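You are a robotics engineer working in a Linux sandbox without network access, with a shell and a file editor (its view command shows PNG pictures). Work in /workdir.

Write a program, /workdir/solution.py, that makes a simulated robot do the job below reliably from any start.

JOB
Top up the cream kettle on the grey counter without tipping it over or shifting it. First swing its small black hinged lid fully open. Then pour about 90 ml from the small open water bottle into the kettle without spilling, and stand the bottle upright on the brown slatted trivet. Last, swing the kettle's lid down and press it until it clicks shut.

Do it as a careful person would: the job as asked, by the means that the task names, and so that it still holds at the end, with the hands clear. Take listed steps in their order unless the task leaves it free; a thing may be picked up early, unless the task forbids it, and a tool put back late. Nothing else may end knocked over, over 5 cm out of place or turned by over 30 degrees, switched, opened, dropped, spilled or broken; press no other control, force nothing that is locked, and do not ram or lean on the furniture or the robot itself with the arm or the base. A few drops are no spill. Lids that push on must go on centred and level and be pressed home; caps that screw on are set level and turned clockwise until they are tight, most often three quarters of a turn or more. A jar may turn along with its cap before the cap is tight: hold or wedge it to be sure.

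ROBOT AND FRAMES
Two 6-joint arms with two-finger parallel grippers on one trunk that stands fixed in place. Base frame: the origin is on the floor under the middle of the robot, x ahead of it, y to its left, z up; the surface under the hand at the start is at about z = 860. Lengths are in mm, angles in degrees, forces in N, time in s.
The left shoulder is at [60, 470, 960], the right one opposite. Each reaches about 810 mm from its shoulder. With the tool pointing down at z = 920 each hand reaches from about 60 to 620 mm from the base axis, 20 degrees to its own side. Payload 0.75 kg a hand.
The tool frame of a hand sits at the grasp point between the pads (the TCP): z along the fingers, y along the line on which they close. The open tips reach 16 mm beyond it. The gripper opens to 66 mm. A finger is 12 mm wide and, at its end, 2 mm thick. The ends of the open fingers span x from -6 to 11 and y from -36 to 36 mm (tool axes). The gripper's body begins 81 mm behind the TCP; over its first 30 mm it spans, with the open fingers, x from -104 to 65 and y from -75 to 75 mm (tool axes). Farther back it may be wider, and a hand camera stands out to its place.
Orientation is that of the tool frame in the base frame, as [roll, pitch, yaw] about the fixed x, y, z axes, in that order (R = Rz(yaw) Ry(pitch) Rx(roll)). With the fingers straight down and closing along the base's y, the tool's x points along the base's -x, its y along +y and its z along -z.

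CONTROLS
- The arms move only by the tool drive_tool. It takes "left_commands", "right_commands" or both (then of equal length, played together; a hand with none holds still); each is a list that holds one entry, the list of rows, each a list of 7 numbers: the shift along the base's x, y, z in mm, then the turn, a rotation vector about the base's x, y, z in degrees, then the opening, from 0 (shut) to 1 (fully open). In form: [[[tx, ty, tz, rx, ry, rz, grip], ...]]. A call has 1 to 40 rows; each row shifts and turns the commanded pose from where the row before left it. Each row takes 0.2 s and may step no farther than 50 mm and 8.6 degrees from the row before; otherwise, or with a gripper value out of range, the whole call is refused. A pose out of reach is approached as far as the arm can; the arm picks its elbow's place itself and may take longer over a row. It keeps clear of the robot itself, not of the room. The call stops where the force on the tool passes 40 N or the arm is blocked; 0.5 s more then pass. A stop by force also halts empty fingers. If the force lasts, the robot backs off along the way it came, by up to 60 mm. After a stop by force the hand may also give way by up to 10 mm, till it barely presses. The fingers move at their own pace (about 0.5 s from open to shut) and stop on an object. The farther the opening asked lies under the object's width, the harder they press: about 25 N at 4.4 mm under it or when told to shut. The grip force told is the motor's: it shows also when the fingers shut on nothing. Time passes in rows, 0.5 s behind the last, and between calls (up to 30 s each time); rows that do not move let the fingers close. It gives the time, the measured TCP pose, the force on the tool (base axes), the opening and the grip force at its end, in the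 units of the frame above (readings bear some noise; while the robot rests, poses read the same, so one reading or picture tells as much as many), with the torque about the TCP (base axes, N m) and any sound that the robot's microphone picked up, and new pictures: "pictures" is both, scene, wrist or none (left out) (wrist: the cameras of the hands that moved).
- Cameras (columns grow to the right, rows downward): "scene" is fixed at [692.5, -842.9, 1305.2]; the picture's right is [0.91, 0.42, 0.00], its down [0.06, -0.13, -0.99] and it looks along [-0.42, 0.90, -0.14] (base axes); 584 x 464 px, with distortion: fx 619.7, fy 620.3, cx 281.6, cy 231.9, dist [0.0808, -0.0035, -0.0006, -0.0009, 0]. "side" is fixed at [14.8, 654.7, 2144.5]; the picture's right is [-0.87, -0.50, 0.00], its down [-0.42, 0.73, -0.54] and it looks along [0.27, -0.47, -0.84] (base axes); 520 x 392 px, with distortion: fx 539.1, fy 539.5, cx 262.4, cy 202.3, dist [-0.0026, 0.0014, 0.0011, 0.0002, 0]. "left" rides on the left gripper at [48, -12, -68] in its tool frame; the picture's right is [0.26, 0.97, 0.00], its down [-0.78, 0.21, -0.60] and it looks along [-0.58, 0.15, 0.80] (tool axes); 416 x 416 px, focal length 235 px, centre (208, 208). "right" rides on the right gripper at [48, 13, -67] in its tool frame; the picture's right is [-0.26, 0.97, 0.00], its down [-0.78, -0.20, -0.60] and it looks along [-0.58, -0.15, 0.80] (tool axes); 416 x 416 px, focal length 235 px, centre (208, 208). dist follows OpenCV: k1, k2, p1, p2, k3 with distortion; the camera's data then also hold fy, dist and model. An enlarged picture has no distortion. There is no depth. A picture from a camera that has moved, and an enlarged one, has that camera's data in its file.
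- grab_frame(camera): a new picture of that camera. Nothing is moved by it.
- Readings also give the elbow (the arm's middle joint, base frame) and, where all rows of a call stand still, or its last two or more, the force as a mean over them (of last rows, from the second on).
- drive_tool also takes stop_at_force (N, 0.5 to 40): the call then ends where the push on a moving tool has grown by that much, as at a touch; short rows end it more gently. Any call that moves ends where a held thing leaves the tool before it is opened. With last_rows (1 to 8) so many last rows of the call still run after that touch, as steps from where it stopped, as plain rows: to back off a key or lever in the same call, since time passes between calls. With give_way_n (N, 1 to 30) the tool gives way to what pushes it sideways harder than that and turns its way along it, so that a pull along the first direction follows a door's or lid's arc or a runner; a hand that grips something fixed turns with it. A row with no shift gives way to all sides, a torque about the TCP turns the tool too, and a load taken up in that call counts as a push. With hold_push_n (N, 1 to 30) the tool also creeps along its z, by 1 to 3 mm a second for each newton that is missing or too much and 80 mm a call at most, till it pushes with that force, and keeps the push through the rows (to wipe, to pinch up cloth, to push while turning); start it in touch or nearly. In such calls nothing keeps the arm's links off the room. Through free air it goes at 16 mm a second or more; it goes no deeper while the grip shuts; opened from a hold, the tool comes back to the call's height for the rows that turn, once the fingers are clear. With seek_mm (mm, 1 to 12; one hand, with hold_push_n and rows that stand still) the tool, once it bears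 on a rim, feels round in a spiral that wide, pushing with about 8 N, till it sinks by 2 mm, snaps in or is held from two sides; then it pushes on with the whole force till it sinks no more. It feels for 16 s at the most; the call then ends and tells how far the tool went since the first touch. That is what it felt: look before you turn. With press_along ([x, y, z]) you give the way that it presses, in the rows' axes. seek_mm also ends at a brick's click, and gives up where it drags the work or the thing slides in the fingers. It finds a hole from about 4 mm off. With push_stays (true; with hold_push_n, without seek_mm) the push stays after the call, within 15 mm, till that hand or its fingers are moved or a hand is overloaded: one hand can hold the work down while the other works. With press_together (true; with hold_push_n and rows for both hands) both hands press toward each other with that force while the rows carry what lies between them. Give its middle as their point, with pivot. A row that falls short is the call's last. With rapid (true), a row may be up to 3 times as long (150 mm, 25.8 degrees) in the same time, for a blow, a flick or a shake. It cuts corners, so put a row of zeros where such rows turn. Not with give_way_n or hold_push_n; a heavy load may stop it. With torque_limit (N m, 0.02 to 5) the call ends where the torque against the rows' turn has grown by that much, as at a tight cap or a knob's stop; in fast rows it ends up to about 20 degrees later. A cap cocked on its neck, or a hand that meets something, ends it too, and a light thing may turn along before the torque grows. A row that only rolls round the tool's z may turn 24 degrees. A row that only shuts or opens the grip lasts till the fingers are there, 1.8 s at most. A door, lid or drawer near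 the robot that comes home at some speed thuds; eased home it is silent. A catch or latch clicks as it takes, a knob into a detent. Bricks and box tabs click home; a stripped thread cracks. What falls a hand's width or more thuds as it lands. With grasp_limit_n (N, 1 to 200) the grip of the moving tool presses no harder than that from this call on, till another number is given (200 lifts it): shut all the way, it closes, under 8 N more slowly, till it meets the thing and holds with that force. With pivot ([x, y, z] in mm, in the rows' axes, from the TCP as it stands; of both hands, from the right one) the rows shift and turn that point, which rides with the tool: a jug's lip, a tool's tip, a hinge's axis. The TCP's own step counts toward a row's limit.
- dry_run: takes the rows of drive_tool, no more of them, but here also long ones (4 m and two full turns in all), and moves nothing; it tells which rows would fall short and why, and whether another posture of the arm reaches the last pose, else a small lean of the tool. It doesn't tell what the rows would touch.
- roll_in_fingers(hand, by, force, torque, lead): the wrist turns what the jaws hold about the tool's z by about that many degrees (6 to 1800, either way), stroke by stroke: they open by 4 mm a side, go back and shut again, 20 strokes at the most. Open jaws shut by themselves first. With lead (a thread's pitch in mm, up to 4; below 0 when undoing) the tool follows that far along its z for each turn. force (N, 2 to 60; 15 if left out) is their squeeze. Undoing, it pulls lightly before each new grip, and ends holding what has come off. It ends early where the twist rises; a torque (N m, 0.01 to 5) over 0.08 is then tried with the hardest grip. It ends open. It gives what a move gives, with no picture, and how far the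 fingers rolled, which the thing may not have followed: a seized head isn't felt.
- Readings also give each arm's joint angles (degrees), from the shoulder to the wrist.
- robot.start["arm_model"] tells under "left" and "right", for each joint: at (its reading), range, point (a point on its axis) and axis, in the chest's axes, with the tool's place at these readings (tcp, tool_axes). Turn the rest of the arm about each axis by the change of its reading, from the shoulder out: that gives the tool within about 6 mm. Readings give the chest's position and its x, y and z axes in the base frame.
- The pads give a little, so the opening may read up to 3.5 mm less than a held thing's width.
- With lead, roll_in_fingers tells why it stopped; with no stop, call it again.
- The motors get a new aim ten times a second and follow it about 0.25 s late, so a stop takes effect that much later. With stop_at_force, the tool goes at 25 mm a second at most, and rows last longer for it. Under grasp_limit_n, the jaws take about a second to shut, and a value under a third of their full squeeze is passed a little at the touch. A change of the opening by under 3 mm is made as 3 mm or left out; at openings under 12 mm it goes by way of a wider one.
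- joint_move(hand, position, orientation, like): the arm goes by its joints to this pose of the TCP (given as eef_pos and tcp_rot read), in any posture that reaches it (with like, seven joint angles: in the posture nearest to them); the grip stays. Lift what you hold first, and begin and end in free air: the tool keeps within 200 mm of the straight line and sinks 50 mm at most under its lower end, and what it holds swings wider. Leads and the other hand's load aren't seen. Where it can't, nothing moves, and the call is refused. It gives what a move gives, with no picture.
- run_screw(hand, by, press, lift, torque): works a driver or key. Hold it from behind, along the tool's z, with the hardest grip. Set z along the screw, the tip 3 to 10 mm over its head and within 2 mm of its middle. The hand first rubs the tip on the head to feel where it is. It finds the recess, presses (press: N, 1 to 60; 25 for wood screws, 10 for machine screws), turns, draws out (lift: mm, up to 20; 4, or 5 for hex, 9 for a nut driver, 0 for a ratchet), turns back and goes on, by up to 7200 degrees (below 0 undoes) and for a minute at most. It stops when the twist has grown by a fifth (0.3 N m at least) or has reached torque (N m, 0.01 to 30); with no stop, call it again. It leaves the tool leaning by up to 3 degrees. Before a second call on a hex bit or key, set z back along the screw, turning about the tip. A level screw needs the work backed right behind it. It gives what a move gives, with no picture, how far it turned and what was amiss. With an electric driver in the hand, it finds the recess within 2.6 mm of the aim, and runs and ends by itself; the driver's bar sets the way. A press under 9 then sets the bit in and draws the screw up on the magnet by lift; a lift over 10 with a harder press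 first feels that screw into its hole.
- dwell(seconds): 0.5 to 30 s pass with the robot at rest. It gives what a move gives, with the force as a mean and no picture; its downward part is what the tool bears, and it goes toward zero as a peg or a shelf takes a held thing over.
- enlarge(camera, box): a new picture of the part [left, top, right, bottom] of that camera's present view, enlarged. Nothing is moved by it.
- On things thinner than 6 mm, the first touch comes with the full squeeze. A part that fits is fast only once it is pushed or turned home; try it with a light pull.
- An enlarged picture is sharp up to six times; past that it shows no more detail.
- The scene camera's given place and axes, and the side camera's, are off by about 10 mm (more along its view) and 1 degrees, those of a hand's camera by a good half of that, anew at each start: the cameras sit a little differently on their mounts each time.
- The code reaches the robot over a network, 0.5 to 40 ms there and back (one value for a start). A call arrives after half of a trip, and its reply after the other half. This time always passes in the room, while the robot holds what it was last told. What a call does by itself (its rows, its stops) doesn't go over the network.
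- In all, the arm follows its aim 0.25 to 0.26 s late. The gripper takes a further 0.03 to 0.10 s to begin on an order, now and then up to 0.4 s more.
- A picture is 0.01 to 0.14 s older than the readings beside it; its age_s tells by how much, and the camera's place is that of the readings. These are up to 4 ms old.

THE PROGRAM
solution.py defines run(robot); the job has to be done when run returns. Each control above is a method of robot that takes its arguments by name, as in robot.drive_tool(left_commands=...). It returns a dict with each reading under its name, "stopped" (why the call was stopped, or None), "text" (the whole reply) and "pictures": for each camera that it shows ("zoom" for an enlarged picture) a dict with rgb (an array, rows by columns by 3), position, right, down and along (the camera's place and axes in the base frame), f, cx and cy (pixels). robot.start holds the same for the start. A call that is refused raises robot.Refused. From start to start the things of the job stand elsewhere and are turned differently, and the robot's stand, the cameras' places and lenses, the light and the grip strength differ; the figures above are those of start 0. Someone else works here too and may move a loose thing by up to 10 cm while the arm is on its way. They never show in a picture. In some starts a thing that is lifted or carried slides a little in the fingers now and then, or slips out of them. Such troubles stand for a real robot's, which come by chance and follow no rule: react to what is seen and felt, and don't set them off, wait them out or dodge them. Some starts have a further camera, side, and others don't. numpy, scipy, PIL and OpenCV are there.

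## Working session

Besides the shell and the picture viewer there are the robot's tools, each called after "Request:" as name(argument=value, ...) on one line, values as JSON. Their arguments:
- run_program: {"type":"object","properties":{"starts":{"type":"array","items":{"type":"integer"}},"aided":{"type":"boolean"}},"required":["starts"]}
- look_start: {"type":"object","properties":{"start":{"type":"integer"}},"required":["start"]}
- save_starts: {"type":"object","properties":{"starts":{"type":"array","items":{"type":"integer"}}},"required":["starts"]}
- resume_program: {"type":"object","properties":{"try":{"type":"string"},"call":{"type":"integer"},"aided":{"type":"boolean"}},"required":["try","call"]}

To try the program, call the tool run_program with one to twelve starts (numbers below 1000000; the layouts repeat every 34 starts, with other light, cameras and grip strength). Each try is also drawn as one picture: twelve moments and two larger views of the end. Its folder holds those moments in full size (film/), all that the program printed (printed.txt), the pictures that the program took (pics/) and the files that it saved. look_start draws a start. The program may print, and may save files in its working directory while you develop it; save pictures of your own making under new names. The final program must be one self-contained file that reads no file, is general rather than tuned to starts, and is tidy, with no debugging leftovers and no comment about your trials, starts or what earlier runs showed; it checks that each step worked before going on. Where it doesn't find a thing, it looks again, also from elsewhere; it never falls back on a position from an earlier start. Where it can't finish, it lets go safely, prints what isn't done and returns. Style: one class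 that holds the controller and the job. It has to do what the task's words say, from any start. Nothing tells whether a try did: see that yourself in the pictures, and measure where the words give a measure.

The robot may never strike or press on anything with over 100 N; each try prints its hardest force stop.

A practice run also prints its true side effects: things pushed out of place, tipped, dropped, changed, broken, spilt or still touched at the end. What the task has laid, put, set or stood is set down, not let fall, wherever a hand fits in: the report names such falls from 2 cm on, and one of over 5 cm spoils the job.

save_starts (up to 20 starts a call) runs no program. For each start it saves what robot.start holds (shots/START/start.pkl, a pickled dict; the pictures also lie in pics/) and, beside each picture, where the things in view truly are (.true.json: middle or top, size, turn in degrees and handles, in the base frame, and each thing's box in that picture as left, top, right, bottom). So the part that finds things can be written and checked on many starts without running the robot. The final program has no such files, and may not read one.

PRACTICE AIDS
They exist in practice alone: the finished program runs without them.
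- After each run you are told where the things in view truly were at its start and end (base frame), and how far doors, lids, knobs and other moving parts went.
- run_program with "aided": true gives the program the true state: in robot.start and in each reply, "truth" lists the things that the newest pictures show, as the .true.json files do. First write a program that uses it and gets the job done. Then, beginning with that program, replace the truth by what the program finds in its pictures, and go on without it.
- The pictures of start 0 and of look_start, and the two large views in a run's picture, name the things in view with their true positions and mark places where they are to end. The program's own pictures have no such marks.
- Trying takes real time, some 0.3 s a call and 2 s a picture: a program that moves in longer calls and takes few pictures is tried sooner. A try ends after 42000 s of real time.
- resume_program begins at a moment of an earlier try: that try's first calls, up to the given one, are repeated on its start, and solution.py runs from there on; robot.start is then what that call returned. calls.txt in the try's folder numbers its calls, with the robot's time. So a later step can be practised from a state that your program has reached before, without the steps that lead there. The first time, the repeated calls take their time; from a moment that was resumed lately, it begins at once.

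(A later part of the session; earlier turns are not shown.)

```bash
cd /workdir && wc -l src/*.py && cat src/10_head.py src/20_shapes.py src/30_ctl.py
```

```text
   340 src/10_head.py
   319 src/20_shapes.py
   334 src/30_ctl.py
   206 src/40_see.py
   176 src/45_find.py
   249 src/50_lid.py
   395 src/60_bottle.py
    31 src/70_job.py
  2050 total
"""Tops up a kettle: opens its lid, pours 90 ml from a bottle, puts the bottle on a trivet, shuts the lid.

All sensing is done with the two hand cameras. Outline models of the fingers, the kettle and the
bottle are fitted to their pictures; the fits place the things and also calibrate the arms.
Lengths are in mm and angles in degrees.
"""
import math
import warnings
from contextlib import suppress
from functools import partial
from itertools import product

import cv2
import numpy as np
from scipy.ndimage import maximum_filter1d
from scipy.spatial.distance import cdist
from scipy.spatial.transform import Rotation

POUR_ML = 90.0
POUR_TOLERANCE = 4.0
POUR_TIME = 12.0                                 # seconds for each helping
FLOW = 0.0025                                    # ml a second, for each squared ml beyond the brim
MAX_TILT = 103.0
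COUNTER_Z = 860.0
CLUTTER_Z = 900.0                                # empty hands keep well above this on their way
UP = np.array([0.0, 0.0, 1.0])

HANDS = ("left", "right")
OTHER = {"left": "right", "right": "left"}
JOINT_SIGN = {"left": np.array([-1, 1, 1, -1, 1, -1.0]), "right": np.ones(6)}
JOINT_LOW = np.array([-170, -100, 20, -168, -100, -168.0])
JOINT_HIGH = np.array([170, 65, 165, 168, 120, 168.0])
UPPER_ARM = np.array([60.0, 0.0, 300.0])
FOREARM = 300.0
HAND_LENGTH = 199.7
SOFTNESS = np.array([1.33, 0.215, 0.25, 5.7, 1.55, 5.7])   # of the joints, degrees per N m
FULL_OPENING = 66.0
PAD_X = 2.6                                      # the pads' middle in the tool frame

# Kettle frame: origin under the body's axis, x toward the handle.
HINGE = np.array([61.8, 0.0, 195.3])
KNOB = np.array([-12.7, 0.0, 219.1])
LID_FRONT = -42.3                                # its straight edge behind the spout
LID_UNDERSIDE = 187.8                            # of the plug that begins 4 mm behind that edge
RIM_Z = 196.0
LID_AJAR = 2.8                                   # resting on its catch
LID_OPEN = 82.0
LID_GRIP_OPENING = 42.0
HOOK_COST = 30.0                                 # of swinging the lid by its edge rather than its knob
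KNOB_HOLD = np.array([PAD_X, 0.0, 8.5])          # where a pinched knob lies in the tool frame

# Bottle frame: origin under its axis. Outer radius by height.
BOTTLE_Z = np.array([0.0, 5.0, 127.0, 138.0, 145.0, 160.0, 190.0, 208.0])
BOTTLE_R = np.array([28.0, 31.0, 31.0, 30.2, 28.6, 23.2, 13.5, 13.5])
BOTTLE_WALL = 0.75
LABEL = (31.3, 116.8)                            # radius and height of its lower edge
LIP = (11.0, 208.0)                              # radius and height of the edge that the water runs over
WATER_RADIUS = 30.0
LEVELS = np.arange(4.0, 112.0, 0.25)             # water levels that can be read, below the label
GRIP_HEIGHT = 96.0
BOTTLE_HOLD = np.array([PAD_X, 0.0, -7.0])       # where a held bottle's axis crosses the pads
BOTTLE_SQUEEZE = 20.0
GRIP_PITCHES = (0, 8, 18)
CARRY_HEIGHT = 35.0
TRIVET_TOP = 8.0

WORK_AREA = ((250, -420), (720, 540))

LIGHT, DARK, ORANGE, LINE = range(4)             # what lies on the inner side of an outline


class Trouble(Exception):
    """A step of the job can't be done."""


class Slipped(Exception):
    """The bottle has slipped in the fingers, and has to be taken anew."""


# ---------------------------------------------------------------- geometry

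def vec(*values):
    return np.array(values, float)


def unit(v):
    v = np.asarray(v, float)
    return v / np.maximum(np.linalg.norm(v, axis=-1, keepdims=True), 1e-9)


def dot(a, b):
    return np.sum(np.asarray(a) * b, axis=-1)


def turn(axis, angle):
    """Rotation matrices about a coordinate axis (0, 1 or 2), for one angle or an array of them."""
    angle = np.radians(angle)
    i, j = (axis + 1) % 3, (axis + 2) % 3
    R = np.zeros(np.shape(angle) + (3, 3))
    R[..., axis, axis] = 1
    R[..., i, i] = R[..., j, j] = np.cos(angle)
    R[..., j, i] = np.sin(angle)
    R[..., i, j] = -np.sin(angle)
    return R


def from_rotvec(v):
    return Rotation.from_rotvec(v, degrees=True).as_matrix()


def to_rotvec(R):
    return Rotation.from_matrix(R).as_rotvec(degrees=True)


def apply(R, v):
    return np.einsum("...ij,...j->...i", R, v)


def transpose(R):
    return np.swapaxes(R, -1, -2)


def swing(a, b):
    """The shortest rotation that takes direction a to direction b."""
    axis = np.cross(unit(a), unit(b))
    return from_rotvec(unit(axis) * math.degrees(math.atan2(np.linalg.norm(axis), unit(a) @ unit(b))))


def heading(v):
    return np.degrees(np.arctan2(v[..., 1], v[..., 0]))


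def direction(azimuth, elevation=0.0):
    a, e = np.broadcast_arrays(np.radians(azimuth), np.radians(elevation))
    return np.stack([np.cos(a) * np.cos(e), np.sin(a) * np.cos(e), np.sin(e)], -1)


def wrap(angle):
    return (angle + 180.0) % 360.0 - 180.0


def grid(*axes):
    """All combinations of the given values, one flat array for each axis."""
    return [a.ravel().astype(float) for a in np.meshgrid(*axes, indexing="ij")]


def lid_pose(angle):
    """Rotation and shift that take points of the shut lid to the lid at this angle (kettle frame)."""
    R = turn(1, angle)
    return R, HINGE - apply(R, HINGE)


def lid_top(radius):
    return 206 - 8 * np.minimum(radius / 58, 1) ** 2


def knob_grip(angle, azimuth, lean):
    """Tool axes, and the knob's place, for a pinch that leans from the lid's normal (kettle frame)."""
    R, t = lid_pose(angle)
    return R @ turn(2, azimuth) @ turn(1, 180.0 - lean), apply(R, KNOB) + t


def lever_grip(azimuth):
    """A pinch with the fingers' edges lying on the shut lid: tool axes (kettle frame), the knob's
    place in the tool frame, and how far behind the knob the fingers bear."""
    axes = turn(1, 6.0) @ turn(2, azimuth) @ turn(1, 108.7) @ turn(2, 180.0)
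    back, side = grid(np.arange(0, 66, 3), (1, -1))
    edges = np.c_[-2.27 - 0.339 * back, side * (11.4 + 0.088 * back), 16.66 - back]
    hold = vec(PAD_X, 0, -9 if abs(azimuth) < 110 else 1)
    for _ in range(3):
        P = KNOB + (edges - hold) @ axes.T
        gaps = np.where(np.hypot(P[:, 0], P[:, 1]) < 60, P[:, 2] - lid_top(np.hypot(P[:, 0], P[:, 1])), 99)
        hold[0] += gaps.min() / axes[2, 0]
    return axes, hold, P[gaps.argmin(), 0] - KNOB[0]


def hook_path(start, end, yaw, pitch, side):
    """A way to swing the lid with the open fingers, one above the other. The lower one dips in at the spout,
    scoops under the lid's plug and bears it; the upper one draws the open lid forward. Returns the lid's
    angles, the lower fingertip's places and the tool's axes (kettle frame), and that tip's place in the tool frame."""
    # The lid's angle, the tip's place behind the lid's front edge and above its underside, the tool's pitch.
    if end > start:
        keys = [(LID_AJAR, -11, 25, 46), (LID_AJAR, -10, 3, 48), (LID_AJAR, -2, -6, 49), (LID_AJAR, 8, -8, 47),
                (9, 13, -6, 41), (25, 15, -1, 33), (55, 19, 0, pitch - 6),
                (end + 2 - 4 * math.sin(math.radians(abs(yaw))), 23, 0, pitch - 15)]
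    else:
        depth = 14 + FULL_OPENING * math.sin(math.radians(start - pitch))
        keys = [(start, depth - 16, -4, pitch), (start, depth, -4, pitch), (46, 66, 0, 27), (24, 38, 0, 28),
                (12, 16, -2, 34), (8, 3, -2, 36), (8, -12, 0, 36)]
    legs = [np.linspace(a, b, 6)[1:] for a, b in zip(keys, keys[1:])]
    angles, depths, heights, pitches = np.vstack([keys[:1]] + legs).T
    R, t = lid_pose(angles)
    tips = apply(R, np.c_[LID_FRONT + depths, 0 * depths, LID_UNDERSIDE + heights]) + t
    axes = turn(2, yaw) @ turn(1, 90.0 + pitches) @ turn(2, 90.0 * side)
    return angles, tips, axes, vec(PAD_X, -side * FULL_OPENING / 2, 16.7)


def bottle_grip(pitch):
    """The bottle's pose in the tool frame, for a tool that points down by pitch."""
    R = turn(1, 90.0 + pitch).T
    return R, BOTTLE_HOLD - GRIP_HEIGHT * R[:, 2]


def pour_poses(opening, azimuth, side, tilts):
    """Poses of the bottle that tilts toward azimuth over the kettle's opening, held from azimuth + side."""
    toward = direction(azimuth)
    back = np.interp(tilts, (0, 65), (150, 14))
    height = np.interp(tilts, (0, 30, 60, 80, 95, 110), (160, 135, 80, 46, 32, 26))
    tilted = turn(2, azimuth) @ turn(1, tilts)
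    lip = opening - back[..., None] * toward + height[..., None] * UP
    return tilted @ turn(2, side), lip - tilted @ vec(LIP[0], 0, LIP[1])


def water_below(tilt, level=None):
    """Millilitres in the bottle up to a level on its axis; without one, all that it holds at this tilt."""
    z, (sine, cosine) = np.arange(0.5, LIP[1]), (math.sin(math.radians(tilt)), math.cos(math.radians(tilt)))
    radius = np.interp(z, BOTTLE_Z, BOTTLE_R) - BOTTLE_WALL
    surface = LIP[1] * cosine - LIP[0] * sine if level is None else level * cosine
    u = np.clip((z * cosine - surface) / (radius * sine + 0.3), -1, 1)
    return float((radius ** 2 * (np.arccos(u) - u * np.sqrt(1 - u ** 2))).sum() / 1000)


def pouring_tilt(volume, amount):
    """The tilt at which this amount of the volume runs out in POUR_TIME. The flow goes with the square
    of what the bottle holds beyond its brim."""
    excess = (amount + math.sqrt(amount ** 2 + 4 * amount / (FLOW * POUR_TIME))) / 2
    tilts = np.arange(MAX_TILT, 55, -0.5)
    return float(np.interp(volume - excess, [water_below(tilt) for tilt in tilts], tilts))


# ---------------------------------------------------------------- arm model

def forward(shoulder, q):
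    """Tool position and rotation, elbow and wrist for joint angles q (..., 6)."""
    q = np.asarray(q, float)
    base = turn(2, q[..., 0])
    elbow = shoulder + apply(base @ turn(1, q[..., 1]), UPPER_ARM)
    fore = base @ turn(1, q[..., 1] + q[..., 2])
    wrist = elbow + FOREARM * fore[..., 2]
    R = fore @ turn(2, q[..., 3]) @ turn(1, q[..., 4]) @ turn(2, q[..., 5])
    return wrist + HAND_LENGTH * R[..., 2], R, elbow, wrist


def inverse(shoulder, p, R, branch):
    """Joint angles for tool poses; branch is the sign of the wrist's bend. NaN where out of reach."""
    w = p - HAND_LENGTH * R[..., 2] - shoulder
    d, upper = np.linalg.norm(w, axis=-1), np.linalg.norm(UPPER_ARM)
    crank = math.degrees(math.atan2(UPPER_ARM[0], UPPER_ARM[2]))
    with np.errstate(invalid="ignore"):
        lift = np.degrees(np.arccos((upper ** 2 + d ** 2 - FOREARM ** 2) / (2 * upper * d)))
        bend = np.degrees(np.arccos((d ** 2 - upper ** 2 - FOREARM ** 2) / (2 * upper * FOREARM)))
    q1 = heading(w)
    q2 = np.degrees(np.arctan2(np.hypot(w[..., 0], w[..., 1]), w[..., 2])) - lift - crank
    q3 = bend + crank
    M = transpose(turn(2, q1) @ turn(1, q2 + q3)) @ R
    q4 = np.degrees(np.arctan2(branch * M[..., 1, 2], branch * M[..., 0, 2]))
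    q5 = branch * np.degrees(np.arccos(np.clip(M[..., 2, 2], -1, 1)))
    q6 = np.degrees(np.arctan2(branch * M[..., 2, 1], -branch * M[..., 2, 0]))
    return np.stack([q1, q2, q3, q4, q5, q6], -1)


def joint_room(q):
    """How far the joints are from their nearest limit; negative where beyond it or out of reach."""
    return np.nan_to_num(np.minimum(q - JOINT_LOW, JOINT_HIGH - q).min(-1), nan=-99.0)


def gravity_load(q, payload=0.0):
    """Torque of gravity on each joint, in N m."""
    p, R, elbow, wrist = forward(np.zeros(3), q)
    base = turn(2, q[0])
    fore = base @ turn(1, q[1] + q[2])
    axes = np.array([UP, base[:, 1], base[:, 1], fore[:, 2], (fore @ turn(2, q[3]))[:, 1], R[:, 2]])
    pivots = np.array([0 * UP, 0 * UP, elbow, wrist, wrist, wrist])
    masses = ((0.8, 0.68 * elbow, 1), (0.73, elbow + 0.57 * (wrist - elbow), 2),
              (0.72, wrist + R @ vec(-10, 0, 91), 5), (payload, p, 5))
    return sum(dot(np.cross(centre - pivots, -9.81e-3 * mass * UP), axes) * (np.arange(6) <= last)
               for mass, centre, last in masses)


def hand_spheres(opening):
    """Spheres (x, y, z, radius) in the tool frame that cover the fingers, then the rest of the hand."""
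    fingers = []
    for side in (1, -1):
        for back in (1, 12, 24, 38, 52, 66, 80):
            k, y = min(back, 66), opening / 2
            fingers += [(-1 - 0.34 * k, side * (y + 2 + 0.09 * k), 16 - back, 2),
                        (6.5 + 0.24 * k, side * (y + 2 + 0.09 * k), 16 - back, 2),
                        (PAD_X, side * (y + 1 + 0.38 * k), 16 - back, 2)]
    body = [(x, y, -97, 19) for x in (-13, 13) for y in (-60, -30, 0, 30, 60)]
    body += [(52, -10, -78, 15), (52, 10, -78, 15), (-85, 0, -122, 40), (-42, 0, -130, 26),
             (0, 0, -130, 38), (0, 0, -165, 33), (0, 0, -200, 38)]
    return np.array(fingers, float), np.array(body, float)


def solid_distance(radial, axial):
    """Distance from a cylinder-like solid, given the distances from its wall and from its ends."""
    return np.hypot(np.maximum(radial, 0), np.maximum(axial, 0)) + np.minimum(np.maximum(radial, axial), 0)


def kettle_distance(P):
    """Distance of points in the kettle frame from its body, spout, handle, hinge and switch."""
    x, y, z = np.moveaxis(P, -1, 0)
    parts = [solid_distance(np.hypot(x, y) - (81 - 0.105 * np.clip(z, 0, RIM_Z)), z - RIM_Z - 2),
             solid_distance(np.abs(y) - 11, np.maximum(np.abs(x - 100) - 40, np.abs(z - 108) - 85))]
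    for centre, radius in (((-68, 0, 186), 14), ((62, 0, 202), 11), ((50, -85, 20), 28)):
        parts.append(np.linalg.norm(P - centre, axis=-1) - radius)
    return np.minimum.reduce(parts)


def lid_distance(P, angle, knob=True):
    """Distance of points in the kettle frame from the lid at this angle."""
    R, t = lid_pose(angle)
    P = apply(transpose(R), P - t)
    radius = np.hypot(P[..., 0], P[..., 1])
    d = solid_distance(np.maximum(radius - 59, LID_FRONT - P[..., 0]),
                       np.maximum(P[..., 2] - lid_top(radius), 193 - P[..., 2]))
    return np.minimum(d, np.linalg.norm(P - KNOB + 3 * UP, axis=-1) - 12) if knob else d


def bottle_distance(P):
    """Distance of points in the bottle frame from the bottle."""
    radius = np.maximum(np.interp(P[..., 2], BOTTLE_Z, BOTTLE_R), 17)
    return solid_distance(np.hypot(P[..., 0], P[..., 1]) - radius, np.abs(P[..., 2] - 104) - 104)


def trivet_distance(P):
    """Distance of points in the trivet's frame from its outline, as seen from above."""
    return solid_distance(np.abs(P[..., 0]) - 62, np.abs(P[..., 1]) - 52) - 24


def room_distance(P, left):
    """Distance from the counter and from the zones along the walls and beside the work area, which ends at y = left."""
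    x, y, z = np.moveaxis(P, -1, 0)
    return np.minimum.reduce([
        z - COUNTER_Z - TRIVET_TOP - 4, 735 - x,
        solid_distance(520 - x, 1440 - z),
        solid_distance(np.maximum(440 - x, left - y), z - 1200),
        solid_distance(np.maximum(300 - x, left + 40 - y), z - 940),
        solid_distance(np.maximum(440 - x, y + 380), z - 985),
        solid_distance(np.hypot(x + 60, y) - 110, z - 2000)])
< truncated lines 350-734 >
...ty_load(q, self.payload(hand))

    def angles(self, hand):
        q = self.motor_angles(hand)
        return q + self.joint_error(hand, q)

    def pose(self, hand):
        return forward(self.shoulder[hand], self.angles(hand))[:2]

    def solve(self, hand, p, R, branch=None):
        return inverse(self.shoulder[hand], p, R, np.sign(self.angles(hand)[4]) if branch is None else branch)

    @staticmethod
    def standing(place, height=0.0):
        return turn(2, place[2]), vec(place[0], place[1], COUNTER_Z + height)

    def resting_pose(self, thing):
        place = getattr(self, thing)
        on_trivet = self.trivet is not None and np.linalg.norm((place - self.trivet)[:2]) < 70
        return self.standing(place, TRIVET_TOP * on_trivet)

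    # ------------------------------------------------------------ moving

    def lag_band(self, hand, q):
        """By how much soft joints with friction rest beyond their command: after a rise, after a fall."""
        load = gravity_load(q, self.payload(hand))
        sag = vec(0, 0.215, 0.11, 0.6, 0.4, 1.2) * load
        friction = vec(0.12, 0.55, 0.28, 0.15, 0.28, 0.12) + vec(0, 0.115, 0, 0, 0, 0) * np.abs(load)
        return np.array([sag - friction, sag + friction]) + self.lag_trim[hand]

    def send(self, hand, commands, speed, spin, rest=0, **options):
        """Drives the commanded joint angles through commands; speed and spin are per row."""
        points = [self.command[hand]]
        for q in commands:
            p, R = forward(self.shoulder[hand], np.array([points[-1], q]))[:2]
            count = max(np.linalg.norm(p[1] - p[0]) / speed, np.linalg.norm(to_rotvec(R[1] @ R[0].T)) / spin,
                        np.abs(q - points[-1]).max() / 10, 1)
            points += list(np.linspace(points[-1], q, int(count + 0.8) + 1)[1:])
        points += [points[-1]] * rest
        p, R = forward(self.shoulder[hand], np.array(points))[:2]
        rows = np.c_[np.diff(p, axis=0), to_rotvec(R[1:] @ transpose(R[:-1])),
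                     np.full(len(p) - 1, self.opening[hand] / FULL_OPENING)]
        for first in range(0, len(rows), 40):
            options[hand + "_commands"] = [rows[first:first + 40].tolist()]
            stopped = self.call("drive_tool", **options)["stopped"]
            if stopped:
                break
        self.command[hand] = self.motor_angles(hand) if stopped else points[-1]
        if self.held and self.reading[self.held[0] + "_opening"] < 20:
            raise Slipped
        return stopped

    def follow(self, hand, path, speed=20.0, spin=5.0, rest=0, learn=True, **options):
        """Takes the true joint angles through path, leading each joint by the lag that it will have."""
        start = here = self.motor_angles(hand)
        lag, commands, run = here - self.command[hand], [], np.zeros(6)
        for q in np.atleast_2d(path):
            q = q - self.joint_error(hand, q)
            band, step = self.lag_band(hand, q), q - here
            wanted = np.where(step > 0, band[0], band[1])
            lag = lag + np.clip(wanted - lag, -8 * np.abs(step), 8 * np.abs(step))
            run = np.where(step * run < 0, step, run + step)
            if not commands:
                commands.append(here - lag)
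            commands.append(q - lag)
            here = q
        stopped = self.send(hand, commands, speed, spin, rest, **options)
        if learn and not stopped:
            now = self.motor_angles(hand)
            for j in np.flatnonzero((np.abs(run) > 0.5) & (np.abs(now - start) > 0.3)):
                side = int(run[j] < 0)
                miss = now[j] - self.command[hand][j] - band[side, j]
                self.lag_trim[hand][side, j] = np.clip(self.lag_trim[hand][side, j] + 0.5 * miss, -1, 1)
        return stopped

    def settle(self, hand, q, within=1.0, tries=6):
        """Corrects the arm till the tool is within so many mm of its pose at q; returns what is left."""
        p, R = forward(self.shoulder[hand], q)[:2]
        for attempt in range(tries + 1):
            now_p, now_R = self.pose(hand)
            left = max(np.linalg.norm(p - now_p), 3 * np.linalg.norm(to_rotvec(R @ now_R.T)))
            if left < within or attempt == tries:
                return left
            now = self.motor_angles(hand)
            error, lag = q - self.angles(hand), now - self.command[hand]
            band = self.lag_band(hand, now)
            slack = np.where(error > 0, np.maximum(lag - band[0], 0), np.minimum(lag - band[1], 0))
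            step = (error + np.clip(0.85 * slack, -10 * np.abs(error), 10 * np.abs(error))) * (np.abs(error) > 0.04)
            if self.send(hand, [self.command[hand] + step], 20, 5):
                return left

    def line(self, hand, p, R=None, step=10.0):
        """Joint angles along the straight way from the present pose to p, R."""
        p0, R0 = self.pose(hand)
        twist = to_rotvec((R0 if R is None else R) @ R0.T)
        s = np.linspace(0, 1, int(max(np.linalg.norm(p - p0) / step, np.linalg.norm(twist) / 3)) + 2)[1:, None]
        path = self.solve(hand, p0 + s * (p - p0), from_rotvec(s * twist) @ R0)
        if joint_room(path).min() < -4.5 or np.abs(np.diff(np.vstack([self.angles(hand), path]), axis=0)).max() > 40:
            raise Trouble(f"the {hand} arm can't make a straight move that it needs")
        return path

    def glide(self, hand, p, R=None, speed=12.0, within=None):
        """A straight move, corrected at its end if within (mm) is given."""
        path = self.line(hand, p, R)
        stopped = self.follow(hand, path, speed)
        if within and not stopped:
            self.settle(hand, path[-1], within)
        return stopped

    def retreat(self, hand, p):
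        """A straight move away from things. Friction in a stretched arm may pass for a push, so it goes on."""
        if all(self.glide(hand, p) for _ in range(3)):
            raise Trouble(f"the {hand} hand is caught")

    def bear(self, hand, q, rate, wrench):
        """Commands the angles q, reached in the sense of rate, so that the tool exerts a wrench (N, N m)."""
        p, R = forward(self.shoulder[hand], q + np.vstack([np.zeros(6), 0.01 * np.eye(6)]))[:2]
        J = np.c_[(p[1:] - p[0]) / 1000, np.radians(to_rotvec(R[1:] @ R[0].T))] / math.radians(0.01)
        band = self.lag_band(hand, q)
        lag = band.mean(0) - np.clip(rate / 0.1, -1, 1) * (band[1] - band[0]) / 2
        return self.send(hand, [q - self.joint_error(hand, q) - lag + SOFTNESS * (J @ wrench)], 20, 5)

    def relax(self, hand):
        """Takes the load off the tool, leaving it where it is."""
        q = self.motor_angles(hand)
        self.send(hand, [q - np.clip(q - self.command[hand], *self.lag_band(hand, q))], 20, 5)

    def wait(self, seconds):
        """Rests, a second at a time."""
        end = self.reading["t"] + seconds
        while (left := end - self.reading["t"]) > 0.5:
            self.call("dwell", seconds=float(np.clip(left - 0.5, 0.5, 1.0)))

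    def set_opening(self, hand, opening, **options):
        self.opening[hand] = opening
        self.send(hand, [self.command[hand]], 20, 5, rest=2, **options)
        return self.reading[hand + "_opening"]

    def jump(self, hand, q, piece):
        """A move by the joints, in pieces so that it keeps to the straight way between the joint angles."""
        start = self.motor_angles(hand)
        goal = q - self.joint_error(hand, q)
        band = self.lag_band(hand, goal)
        goal = goal - np.where(goal > start, band[0], band[1])
        for target in np.linspace(start, goal, int(np.abs(goal - start).max() / piece) + 2)[1:]:
            p, R = forward(self.shoulder[hand], target)[:2]
            with warnings.catch_warnings():
                warnings.simplefilter("ignore")
                orientation = Rotation.from_matrix(R).as_euler("xyz", degrees=True)
            try:
                stopped = self.call("joint_move", hand=hand, position=p.tolist(), orientation=orientation.tolist(),
                                    like=np.insert(target * JOINT_SIGN[hand], 2, 0).tolist())["stopped"]
            except self.robot.Refused:
                return False
            if stopped:
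                self.command[hand] = self.motor_angles(hand)
                return False
            self.command[hand] = target
        return np.abs(self.motor_angles(hand) - goal).max() < 8

    def route(self, start, goal, fits, sample_via, straight=True):
        """Waypoints to goal such that fits(a, b) holds for each leg. Trees of ways grow from both ends."""
        if straight and fits(start, goal):
            return [goal]
        trees = [[start]], [[goal]]
        for attempt in range(700):
            if attempt < 80 or attempt % 3 == 2:
                via = sample_via(start + self.random.uniform() * (goal - start), min(0.3 + attempt / 120, 2.5))
            else:
                tree = trees[attempt % 3]
                via = sample_via(tree[self.random.integers(len(tree))][-1], 1.0)
            if not fits(via, via):
                continue
            links = []
            for tree in trees:
                ways = tree[:1] + sorted(tree[1:], key=lambda way: np.linalg.norm(way[-1] - via))[:2 * (attempt > 60)]
                links.append(next((way for way in ways if fits(way[-1], via)), None))
                tree += [links[-1] + [via]] if links[-1] else []
            if all(links):
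                points, index = links[0] + [via] + links[1][::-1], 0
                while index < len(points) - 2:
                    if len(points) > 3 and fits(points[index], points[index + 2]):
                        del points[index + 1]
                    else:
                        index += 1
                return points[1:]
        return None

    def travel(self, hand, goal, margin=28.0):
        """Takes an empty hand to the joint angles goal, round what is in the way."""
        def fits(a, b):
            path = np.linspace(a, b, int(np.abs(b - a).max() / 3) + 3)
            need = np.minimum.reduce([np.full(len(path), margin)] + [
                room - 1 + 0.5 * np.abs(path - end).max(1) for end, room in zip(ends, rooms)])
            return joint_room(b) >= -4 and (self.clearance(hand, path, floor=CLUTTER_Z) > need).all()

        def sample_via(q, spread):
            return q + spread * self.random.normal(size=6) * vec(25, 20, 25, 40, 30, 40) - vec(0, 10, 0, 0, 0, 0)

        for attempt in range(4 * bool(joint_room(goal) > -4)):
            ends = np.array([self.angles(hand), goal])
            rooms = self.clearance(hand, ends, floor=CLUTTER_Z)
            waypoints = self.route(*ends, fits, sample_via, attempt < 2)
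            if waypoints is None and attempt:
                break
            if waypoints and all(self.jump(hand, q, 25 if attempt else 70) for q in waypoints):
                return True
        return False

    def park(self, hand):
        if np.abs(self.motor_angles(hand) - self.home[hand]).max() > 10 and not self.travel(hand, self.home[hand]):
            raise Trouble(f"the {hand} arm finds no way out")

    # ------------------------------------------------------------ collision model

    def spheres(self, hand, q, opening=None, held=None):
        """Centres (..., n, 3) and radii of spheres round fingers, held bottle, hand and arm; and the
        index at which the hand's own begin."""
        p, R, elbow, wrist = forward(self.shoulder[hand], q)
        fingers, body = hand_spheres(self.opening[hand] if opening is None else opening)
        if held is not None:
            z = vec(40, 60, 80, 100, 120, 138, 155, 172, 186, 198)
            load = np.c_[held[1] + z[:, None] * held[0][:, 2], np.maximum(np.interp(z, BOTTLE_Z, BOTTLE_R) + 1, 17)]
            fingers = np.vstack([fingers, load])
        local = np.vstack([fingers, body])
        s = np.linspace(0, 0.85, 7)[:, None]
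        centres = [p[..., None, :] + local[:, :3] @ transpose(R),
                   elbow[..., None, :] + s * (wrist - elbow)[..., None, :],
                   elbow[..., None, :] + s[1:5] * (self.shoulder[hand] - elbow)[..., None, :]]
        return np.concatenate(centres, -2), np.r_[local[:, 3], np.full(11, 34.0)], len(fingers)

    def obstacle_distance(self, P, skip=(), lid=None):
        left = max([520] + [place[1] + 140 for place in (self.bottle, self.trivet) if place is not None])
        distance = np.full(P.shape[:-1], 999.0) if "room" in skip else room_distance(P, left)
        if "room" not in skip and (self.kettle is None or self.bottle is None and not self.held):
            unseen = solid_distance(np.maximum(260 - P[..., 0], np.abs(P[..., 1]) - 440), P[..., 2] - 1085)
            distance = np.minimum(distance, unseen)
        if self.kettle is not None and "kettle" not in skip:
            R, t = self.standing(self.kettle)
            local = (P - t) @ R
            distance = np.minimum(distance, kettle_distance(local))
            angles = [lid] if lid is not None else [self.lid] if self.lid is not None else [LID_AJAR, LID_OPEN]
            for angle in angles * ("lid" not in skip):
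                distance = np.minimum(distance, lid_distance(local, angle))
        if self.bottle is not None and not self.held and "bottle" not in skip:
            distance = np.minimum(distance, bottle_distance(P - self.standing(self.bottle)[1]))
        return distance

    def arm_distance(self, hand, P, loaded=True):
        """Distance of points from an arm as it stands, and from what it holds."""
        held = self.held[1:] if loaded and self.held and self.held[0] == hand else None
        centres, radii, _ = self.spheres(hand, self.angles(hand), None, held)
        chosen = (radii > 10) | (np.arange(len(radii)) % 3 == 0)
        return (cdist(P.reshape(-1, 3), centres[chosen]) - radii[chosen]).min(-1).reshape(P.shape[:-1])

    def clearance(self, hand, q, opening=None, held=None, skip=(), floor=COUNTER_Z):
        """The least gap between an arm at joint angles q (..., 6) and everything else."""
        if held is None and self.held and self.held[0] == hand and "load" not in skip:
            held = self.held[1:]
        centres, radii, body = self.spheres(hand, np.nan_to_num(q), opening, held)
        gaps = np.minimum(self.obstacle_distance(centres, skip), centres[..., 2] - floor) - radii
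        own = centres[..., :-11, :] - self.shoulder[hand]
        base = solid_distance(np.hypot(own[..., 0], own[..., 1]) - 75, own[..., 2] - 60) - radii[:-11]
        links = np.linalg.norm(centres[..., body:-1 - 11, None, :] - centres[..., None, -11:-6, :], axis=-1)
        gap = np.minimum.reduce([gaps.min(-1), base.min(-1), (links - radii[body:-12, None]).min((-1, -2)) - 10])
        if "arm" not in skip:
            apart = self.arm_distance(OTHER[hand], centres[..., ::2, :]) - radii[::2]
            gap = np.minimum(gap, apart.min(-1) - 30)
        return np.where(np.isfinite(q).all(-1), gap, -99.0)
```

```bash
cd /workdir && cat src/40_see.py src/45_find.py
```

```text
    # ------------------------------------------------------------ seeing and calibrating

    def camera_pose(self, hand, q, load, values):
        """The camera's axes and place for motor angles q, under calibration values (..., 14)."""
        yielding = np.concatenate([0 * values[..., :1], values[..., 6:11]], -1) * load
        p, R = forward(self.shoulder[hand], q + values[..., :6] + yielding)[:2]
        axes, eye = self.mount[hand]
        skew, tips = from_rotvec(values[..., 11:]), vec(PAD_X, 0, 10)
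        return R @ skew @ axes, p + apply(R, tips + apply(skew, eye - tips))

    def make_view(self, hand, picture):
        q = self.motor_angles(hand)
        view = {"hand": hand, "q": q, "load": gravity_load(q, self.payload(hand)), "picture": picture,
                "rgb": picture["rgb"], "f": picture["f"], "centre": vec(picture["cx"], picture["cy"]),
                "images": feature_images(picture["rgb"]), "blurred": {},
                "free": np.ones(picture["rgb"].shape[:2], np.float32)}
        axes, eye = self.mount[hand]
        y = self.reading[hand + "_opening"] / 2
        for side in (1, -1):
            corners = np.array([(x, side * (y + out), z) for x, out, z in (
                (-4, -1.5, 18), (9.5, -1.5, 18), (9.5, 4, 18),
                (-25, 2, -45), (-25, 30, -45), (24, 2, -45), (24, 30, -45))])
            hull = cv2.convexHull(np.round(pixels(view, (corners - eye) @ axes)).astype(np.int32))
            cv2.fillConvexPoly(view["free"], hull, 0.0)
        return self.place_view(view)

    def place_view(self, view):
        hand = view["hand"]
        view["axes"], view["eye"] = self.camera_pose(hand, view["q"], view["load"], self.calibration[hand])
        return view

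    def snapshot(self, hand, target=None, radius=None):
        """A new view from a hand; with a target, enlarged to a ball of that radius round it."""
        if target is not None:
            size, f, centre = self.lens[hand]
            q = self.motor_angles(hand)
            axes, eye = self.camera_pose(hand, q, gravity_load(q, self.payload(hand)), self.calibration[hand])
            X = (target - eye) @ axes
            half = max(f * radius * np.linalg.norm(X) / max(X[2], 1.0) ** 2, size / 12)
            if half < 0.42 * size:
                middle = np.clip(X[:2] / X[2] * f + centre, half, size - half)
                box = [int(round(v)) for v in np.r_[middle - half, middle + half]]
                return self.make_view(hand, self.call("enlarge", camera=hand, box=box)["pictures"]["zoom"])
        return self.make_view(hand, self.call("grab_frame", camera=hand)["pictures"][hand])

    def calibrate_mount(self, hand, pictures):
        """Finds where the camera truly sits on the hand from the open fingers in its pictures."""
        blend = dict(pictures[0], rgb=np.mean([picture["rgb"] for picture in pictures], 0))
        view = self.make_view(hand, blend)
        view["free"][:] = 1
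        axes, eye = self.mount[hand]
        R, t = axes.T, -axes.T @ eye
        X, _, normal, kind = outline_in_view(view, finger_outline, R, t)
        steps = np.arange(-20, 21, 2)
        shifts = np.stack(grid(steps, steps, steps), -1)
        images = [cv2.GaussianBlur(image, (0, 0), 1.5) for image in view["images"]]
        score = np.tanh(edge_strength(images, pixels(view, X[:, None] + shifts), normal, kind, 3.0) / 30).mean(0)
        fit = fit_outline(view, finger_outline, R, t + shifts[score.argmax()], (6, 5, 4, 3, 2, 2), vec(0, 0, 10),
                          (0.4, 8))
        if fit is None or fit["quality"] < 0.6:
            return False
        self.mount[hand] = (fit["R"].T, -fit["R"].T @ fit["t"])
        return True

    def thing_model(self, thing):
        """Outline model and middle of the kettle or the bottle."""
        if thing == "kettle":
            return partial(kettle_outline, lid=self.lid), 160 * UP
        return bottle_outline, 130 * UP

    def match(self, view, thing, R, t, doubt, slack=3.0):
        """Fits a thing that is expected at the base-frame pose R, t, give or take doubt mm and slack degrees."""
        model, middle = self.thing_model(thing)
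        R, t = view["axes"].T @ R, to_camera(view, t)
        centre = R @ middle + t
        scale = view["f"] / max(centre[2], 40.0)
        steps = np.linspace(-doubt, doubt, 2 * int(np.clip(doubt * scale / 2, 2, 12)) + 1)
        depths = steps[::len(steps) // 2] * 0.5 if centre[2] < 250 else [0.0]
        shifts = np.stack(grid(steps, steps, depths), -1) @ swing(UP, centre).T
        width = max((steps[1] - steps[0]) * scale, 2.0)
        wide = min(2.5 * width, 12.0)
        fits = [fit_outline(view, model, R, t + shift, (wide, wide, 0.7 * wide, 4, 3, 3, 2, 2), middle,
                            (slack, max(doubt, 20)))
                for shift in (shifts[outline_scores(view, model, R, t, shifts, width).argmax()], 0)]
        quality, support = (0.42, 42) if thing == "bottle" else (0.5, 22 if centre[2] < 200 else 40)
        return best_fit(fit for fit in fits if fit and fit["quality"] > quality and fit["support"] > support)

    def search(self, view, thing, low, high):
        """Looks for a standing thing all over a rectangle of the counter."""
        plain = partial(kettle_outline, lid=None, fittings=False) if thing == "kettle" else bottle_outline
        axes, found = view["axes"], []
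        calibrated = sum(s["view"]["hand"] == view["hand"] for s in self.sightings) > 2
        steps, extra = np.arange(-30, 31, 5.0), 0 if calibrated else 60
        shifts = np.stack(grid(steps, steps, [0] if calibrated else [-36, -18, 0, 18, 36]), -1)
        for x, y in zip(*grid(*(np.arange(a - extra, b + extra + 30, 60) for a, b in zip(low, high)))):
            t = to_camera(view, vec(x, y, COUNTER_Z))
            scores = outline_scores(view, plain, axes.T, t, shifts @ axes, 7 * view["f"] / np.linalg.norm(t))
            found.append((scores.max(), axes.T, t + shifts[scores.argmax()] @ axes))
        fits = []
        for score, R, t in sorted(found, key=lambda entry: -entry[0])[:5]:
            rough = score > 1.5 and fit_outline(view, plain, R, t, (7, 7, 5, 4, 3), 130 * UP)
            if rough:
                R, t = self.seen_pose(view, rough)
                for yaw in self.likely_yaws(view, R, t) if thing == "kettle" else [0.0]:
                    fit = self.match(view, thing, R @ turn(2, yaw), t, 5, 4.0)
                    upright = fit and (axes @ fit["R"])[2, 2] > 0.975
                    if upright and abs(self.seen_pose(view, fit)[1][2] - COUNTER_Z) < 20 + extra:
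                        fits.append(fit)
        return best_fit(fits)

    def likely_yaws(self, view, R, t):
        """The three turns about its axis that suit the picture best, for a kettle at the pose R, t."""
        model, yaws, t = self.thing_model("kettle")[0], np.arange(0, 360, 6.0), to_camera(view, t)
        scores = np.array([outline_scores(view, model, view["axes"].T @ R @ turn(2, yaw), t, np.zeros((1, 3)),
                                          4 * view["f"] / np.linalg.norm(t))[0] for yaw in yaws])
        peaks = (scores >= np.roll(scores, 1)) & (scores >= np.roll(scores, -1))
        return yaws[np.argsort(-scores * peaks)[:3]]

    def search_trivet(self, view):
        """Matches the trivet's slats to the counter as seen from above; returns a score and its place."""
        pixel = 3.0
        xs, ys = np.arange(100, 780, pixel), np.arange(-200, 700, pixel)
        P = np.stack(grid(xs, ys, [COUNTER_Z + TRIVET_TOP]), -1).reshape(len(xs), len(ys), 3)
        X = to_camera(view, P)
        uv = pixels(view, X)
        free = in_picture(view, uv) & (X[..., 2] > 0)
        hidden = self.sight_gap(view["hand"], view["eye"], P[::4, ::4], loaded=True) < 8
        free &= ~np.kron(hidden, np.ones((4, 4), bool))[:len(xs), :len(ys)]
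        if not free.any():
            return 0.0, None
        rgb = sample(np.asarray(view["rgb"], np.float32), uv)
        brown = (rgb[..., 0] - rgb[..., 2]) / (rgb[..., 0] + rgb[..., 2] + 30)
        brown = np.clip(brown - np.median(brown[free]), -0.05, 0.25).astype(np.float32) * free
        brown += self.random.normal(0, 0.01, brown.shape).astype(np.float32)
        best = (0.0, None)
        for yaw in np.arange(0, 180, 4.0):
            pattern = trivet_pattern(yaw, pixel)
            scores = cv2.matchTemplate(brown, pattern, cv2.TM_CCOEFF_NORMED)
            i, j = np.unravel_index(scores.argmax(), scores.shape)
            if scores[i, j] > best[0]:
                best = (scores[i, j], vec(xs[i + len(pattern) // 2], ys[j + len(pattern) // 2], yaw))
        return best

    @staticmethod
    def seen_pose(view, fit):
        return view["axes"] @ fit["R"], view["axes"] @ fit["t"] + view["eye"]

    def sighting_error(self, sighting, values, place):
        """Seen less expected pose of a standing thing, for stacked calibration values and places."""
        view, fit = sighting["view"], sighting["fit"]
        axes, eye = self.camera_pose(view["hand"], view["q"], view["load"], values)
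        R = transpose(axes) @ turn(2, place[:, 2])
        foot = np.c_[place[:, :2], np.full(len(place), sighting["base"])]
        middle = apply(transpose(axes), foot + fit["middle"] - eye)
        twist = (np.radians(to_rotvec(fit["R"] @ transpose(R))) if sighting["thing"] == "kettle"
                 else np.cross(R[..., 2], fit["R"][:, 2]))
        return np.c_[twist, fit["R"] @ fit["middle"] + fit["t"] - middle]

    def new_place(self, thing, place):
        self.current[thing] = len(self.places)
        self.places.append(place)
        setattr(self, thing, place)

    def record(self, view, thing, fit, moved):
        """Adds a sighting of a standing thing, at a new place if it has moved, and adjusts all estimates.
        Two sightings in a row that disagree with the earlier ones tell of a slight move."""
        if moved or thing not in self.current:
            R, t = self.seen_pose(view, fit)
            self.new_place(thing, np.r_[(R @ fit["middle"] + t)[:2], heading(R[:, 0]) if thing == "kettle" else 0.0])
        centre = fit["R"] @ fit["middle"] + fit["t"]
        wobble = np.vstack([np.eye(3), np.cross(np.eye(3), centre + HAND_LENGTH * UP).T]) * math.radians(0.15)
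        noise = wobble @ wobble.T + np.diag([math.radians(0.25) ** 2] * 3 + [0.7 ** 2] * 3)
        weight = np.linalg.inv(np.linalg.inv(fit["information"] + 1e-6 * np.eye(6)) + noise)
        self.sightings.append({"view": {key: view[key] for key in ("hand", "q", "load")}, "thing": thing, "fit": fit,
                               "weight": weight, "place": self.current[thing], "base": self.resting_pose(thing)[1][2]})
        self.adjust()
        latest = [sighting for sighting in self.sightings if sighting["place"] == self.current[thing]][-2:]
        if len(latest) == 2 and fit["support"] > 80 and min(sighting["misfit"] for sighting in latest) > 40:
            self.new_place(thing, getattr(self, thing))
            latest[0]["place"] = latest[1]["place"] = self.current[thing]
            self.adjust()
        self.place_view(view)

    def adjust(self):
        """Robust least squares over all sightings for both arms' calibration and the things' places."""
        spread = np.r_[0.8, 0.8, 1.0, 3.0, 2.0, 3.0, 0.08, 0.12, 0.5, 0.6, 1.5, 0.3, 0.3, 0.3]
        prior = np.r_[spread ** -2, spread ** -2, np.zeros(3 * len(self.places))]
        x = np.concatenate([self.calibration[hand] for hand in HANDS] + self.places)
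        for round_ in range(6):
            H, g = np.diag(prior + 1e-4), -prior * x
            for sighting in self.sightings:
                columns = np.r_[14 * HANDS.index(sighting["view"]["hand"]) + np.arange(14),
                                28 + 3 * sighting["place"] + np.arange(3)]
                trials = x[columns] + np.vstack([np.zeros(17), 1e-3 * np.eye(17)])
                errors = self.sighting_error(sighting, trials[:, :14], trials[:, 14:])
                J = (errors[1:] - errors[0]).T / 1e-3
                sighting["misfit"] = errors[0] @ sighting["weight"] @ errors[0]
                W = sighting["weight"] / (1 + sighting["misfit"] / (400 if round_ < 2 else 20))
                H[np.ix_(columns, columns)] += J.T @ W @ J
                g[columns] -= J.T @ W @ errors[0]
            x = x + np.linalg.solve(H, g)
        self.calibration = {hand: x[14 * i:14 * i + 14] for i, hand in enumerate(HANDS)}
        self.places = list(x[28:].reshape(-1, 3))
        for thing, index in self.current.items():
            setattr(self, thing, self.places[index])

    # ------------------------------------------------------------ finding the things

    def sight_gap(self, hand, eye, target, skip=(), loaded=False):
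        """By how much the lines from a hand's camera to target miss the things and the other arm."""
        P = (target + 0 * eye)[..., None, :] + (eye - target)[..., None, :] * np.linspace(0.02, 0.9, 26)[:, None]
        return np.minimum(self.obstacle_distance(P, skip + ("room",)),
                          self.arm_distance(OTHER[hand], P, loaded)).min(-1)

    def look_at(self, hand, target, distances, elevations, skip=(), rolls=(-40, 0, 40), liking=None, novelty=1.0):
        """Takes a hand to a new place from which its camera sees target; liking rates the camera's places."""
        distance, elevation, azimuth, roll, branch = grid(distances, elevations, np.arange(0, 360, 12), rolls, (1, -1))
        along = -direction(azimuth, elevation)
        eye = target - distance[:, None] * along
        down = unit(UP - along * along[:, 2:])
        axes, offset = self.mount[hand]
        R = np.stack([np.cross(down, along), down, along], -1) @ turn(2, roll) @ turn(0, -12.0) @ axes.T
        q = self.solve(hand, eye - apply(R, offset), R, branch)
        good = (joint_room(q) > 4) & (np.abs(q[:, 4]) > 12) & (q[:, 2] > 45)
        q, eye = q[good], eye[good]
        if not len(q):
            return False
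        merit = (np.minimum(self.sight_gap(hand, eye, target, skip), 60) + (liking(eye) if liking else 0)
                 - 0.04 * np.abs(q - self.angles(hand)).sum(1)
                 - 0.2 * np.maximum(np.linalg.norm(eye - target, axis=1) - 450, 0))
        if self.visited[hand]:
            weights = vec(1, 1, 1, 0.7, 1, 0.4)
            merit += novelty * 0.6 * np.minimum(cdist(q * weights, self.visited[hand] * weights).min(1), 80)
        order = np.argsort(-merit)[:250]
        for i in order[self.clearance(hand, q[order], floor=CLUTTER_Z) > 38][:3]:
            if self.travel(hand, q[i]):
                self.visited[hand].append(q[i])
                return True
        return False

    def sight(self, view, thing, doubt=15.0, reach=120.0):
        """Finds a standing thing where it was, or up to reach from there; returns its pose as seen."""
        place = getattr(self, thing)
        R, t = self.resting_pose(thing)
        fits = [self.match(view, thing, R, t, doubt)]
        if reach and not (fits[0] and fits[0]["quality"] > 0.7):
            fits.append(self.search(view, thing, place[:2] - reach, place[:2] + reach))
        fits = [fit for fit in fits if fit]
        if not fits:
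            return None
        fit = max(fits, key=lambda fit: fit["support"] * fit["quality"] * (1.25 if fit is fits[0] else 1))
        R, seen = self.seen_pose(view, fit)
        self.record(view, thing, fit, np.linalg.norm((R @ fit["middle"] + seen - t)[:2]) > doubt + 5)
        return self.seen_pose(view, fit)

    def locate(self, hand, thing):
        """Looks at a standing thing again, from elsewhere till it is found."""
        for attempt in range(5):
            target = self.standing(getattr(self, thing), 120)[1]
            if self.look_at(hand, target, (300, 380, 480, 600), (25, 40, 55), (thing,)):
                if self.sight(self.snapshot(hand), thing, reach=120 + 60 * attempt):
                    return
        raise Trouble(f"the {thing} is no longer to be seen")

    def scan(self, hand, targets):
        """Views of parts of the counter, from above."""
        for x, y in targets:
            if self.look_at(hand, vec(x, y, COUNTER_Z + 90), (420, 500), (42, 52, 62), rolls=(-15, 0, 15)):
                yield self.snapshot(hand)

    def find_kettle(self, hand):
        """Finds the kettle and calibrates the arm on it; its turn is the one that most views agree on."""
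        for view in self.scan(hand, ((490, -150), (560, -250), (450, -50), (500, 100), (500, -150), (420, -280))):
            seen = [(view, self.search(view, "kettle", *WORK_AREA))]
            if not seen[0][1]:
                continue
            t = self.seen_pose(*seen[0])[1]
            for rolls in ((-50, 50), (150, 210), (-60, 0, 60), (130, 180, 230), (-50, 0, 50)):
                if self.look_at(hand, np.r_[t[:2], COUNTER_Z + 150], (260, 330, 400), (25, 40, 55, 68), rolls=rolls):
                    view = self.snapshot(hand)
                    seen.append((view, self.search(view, "kettle", t[:2] - 30, t[:2] + 30)))
            seen = [(view, fit) for view, fit in seen if fit]
            yaws = np.array([heading(self.seen_pose(view, fit)[0][:, 0]) for view, fit in seen])
            agree = np.abs(wrap(yaws - yaws[:, None])) < 8
            chosen = agree[np.argmax(agree @ [fit["support"] for _, fit in seen])]
            if chosen.sum() >= 3:
                for i in np.flatnonzero(chosen):
                    self.record(seen[i][0], "kettle", seen[i][1], False)
                for i in np.flatnonzero(~chosen):
                    self.sight(self.place_view(seen[i][0]), "kettle", 25, 0)
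                return True
        return False

    def calibrate_on(self, hand, thing, count):
        """More views of a thing whose place is known, to calibrate an arm."""
        target = self.standing(getattr(self, thing), 140)[1]
        for rolls in ((0,), (-60, 60), (150, 210), (-50, 0, 50), (130, 180, 230), (-50, 0, 50))[:count]:
            if self.look_at(hand, target, (280, 360, 450, 560), (20, 32, 45, 60), (thing,), rolls):
                view = self.snapshot(hand)
                known = sum(s["view"]["hand"] == hand for s in self.sightings)
                self.sight(view, thing, 70 if known < 3 else 30, 40)

    def find_bottle(self, hand):
        for view in self.scan(hand, ((500, 150), (520, 0), (520, 330), (400, 100), (600, 150), (500, -120))):
            fit = self.search(view, "bottle", *WORK_AREA)
            if fit and fit["support"] > 60:
                t = self.seen_pose(view, fit)[1]
                if self.look_at(hand, t + 130 * UP, (300, 360, 450, 560), (30, 42, 55),
                                liking=lambda eye: -0.1 * np.linalg.norm(eye - t, axis=1)):
                    second = self.snapshot(hand, t + 110 * UP, 240)
                    again = self.match(second, "bottle", np.eye(3), np.r_[t[:2], COUNTER_Z], 25)
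                    if again and again["quality"] > 0.6:
                        self.record(second, "bottle", again, True)
                        self.record(view, "bottle", fit, False)
                        return True
        return False

    def find_trivet(self, hand):
        """Looks for the trivet, first where it was. There a weaker match will do, as the bottle may hide a part."""
        known = [] if self.trivet is None else [self.trivet[:2]]
        for x, y in known * 2 + [(400, 250), (400, 120), (360, 400), (480, 250), (450, 0)]:
            if self.look_at(hand, vec(x, y, COUNTER_Z), (380, 460, 560, 660), (35, 48, 60, 72), rolls=(-25, 0, 25),
                            novelty=0.4):
                view = self.snapshot(hand)
                score, place = self.search_trivet(view)
                if score > 0.55 or score > 0.42 and any(np.linalg.norm(place[:2] - old) < 15 for old in known):
                    self.trivet, self.overview = place, self.overview or view
                    return True
        return False

    def find(self, thing, search, hands):
        """Searches with one hand, then with the other; returns the one that found the thing."""
        for hand in hands:
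            self.park(OTHER[hand])
            if search(hand):
                return hand
        raise Trouble(f"the {thing} was not found")

    def survey(self):
        for hand in HANDS:
            pictures = [self.robot.start["pictures"][hand]]
            while not self.calibrate_mount(hand, pictures) and len(pictures) < 5:
                self.look_at(hand, vec(420, 0.6 * self.shoulder[hand][1], COUNTER_Z), (420,), (50, 70))
                pictures.append(self.snapshot(hand)["picture"])
        hand = self.find("kettle", self.find_kettle, ("right", "left"))
        self.park(hand)
        self.calibrate_on(OTHER[hand], "kettle", 4)
        self.find("bottle", self.find_bottle, HANDS)
        self.find("trivet", self.find_trivet, HANDS)
        self.park("right")
        self.calibrate_on("left", "bottle", 3)
        self.park("left")

    def close_in(self, hand, thing, grip, away, standoffs):
        """Approaches a grip (point, tool axes, its hold on the point, wrist branch; in the thing's frame)
        and looks from each stand-off. Returns by how much the point lies off its estimate, or None, with
        the hand drawn back, if the thing isn't seen where it was."""
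        point, axes, hold, branch = grip
        planned, shift = getattr(self, thing), 0.0

        def pose_at(distance):
            R, t = self.standing(getattr(self, thing))
            return R @ (point + distance * away - axes @ hold) + t + shift, R @ axes

        first = pose_at(standoffs[0])
        if not self.travel(hand, self.solve(hand, *first, branch), 20):
            return None
        for distance in standoffs:
            self.glide(hand, *pose_at(distance), within=2.0)
            doubt, reach = 22 if distance == standoffs[0] else 12, 120 if distance > 140 else 0
            seen = self.sight(self.snapshot(hand), thing, doubt, reach)
            if seen is None and thing == "kettle" and distance < standoffs[0]:
                if not self.sees_kettle(hand, self.angles(hand)):
                    break
            change = getattr(self, thing) - planned
            if seen is None or np.linalg.norm(change[:2]) > 25 or abs(wrap(change[2])) > 12:
                self.retreat(hand, first[0])
                return None
            R, t = self.standing(getattr(self, thing))
            shift = seen[0] @ (point if thing == "kettle" else point[2] * UP) + seen[1] - R @ point - t
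        return shift
```

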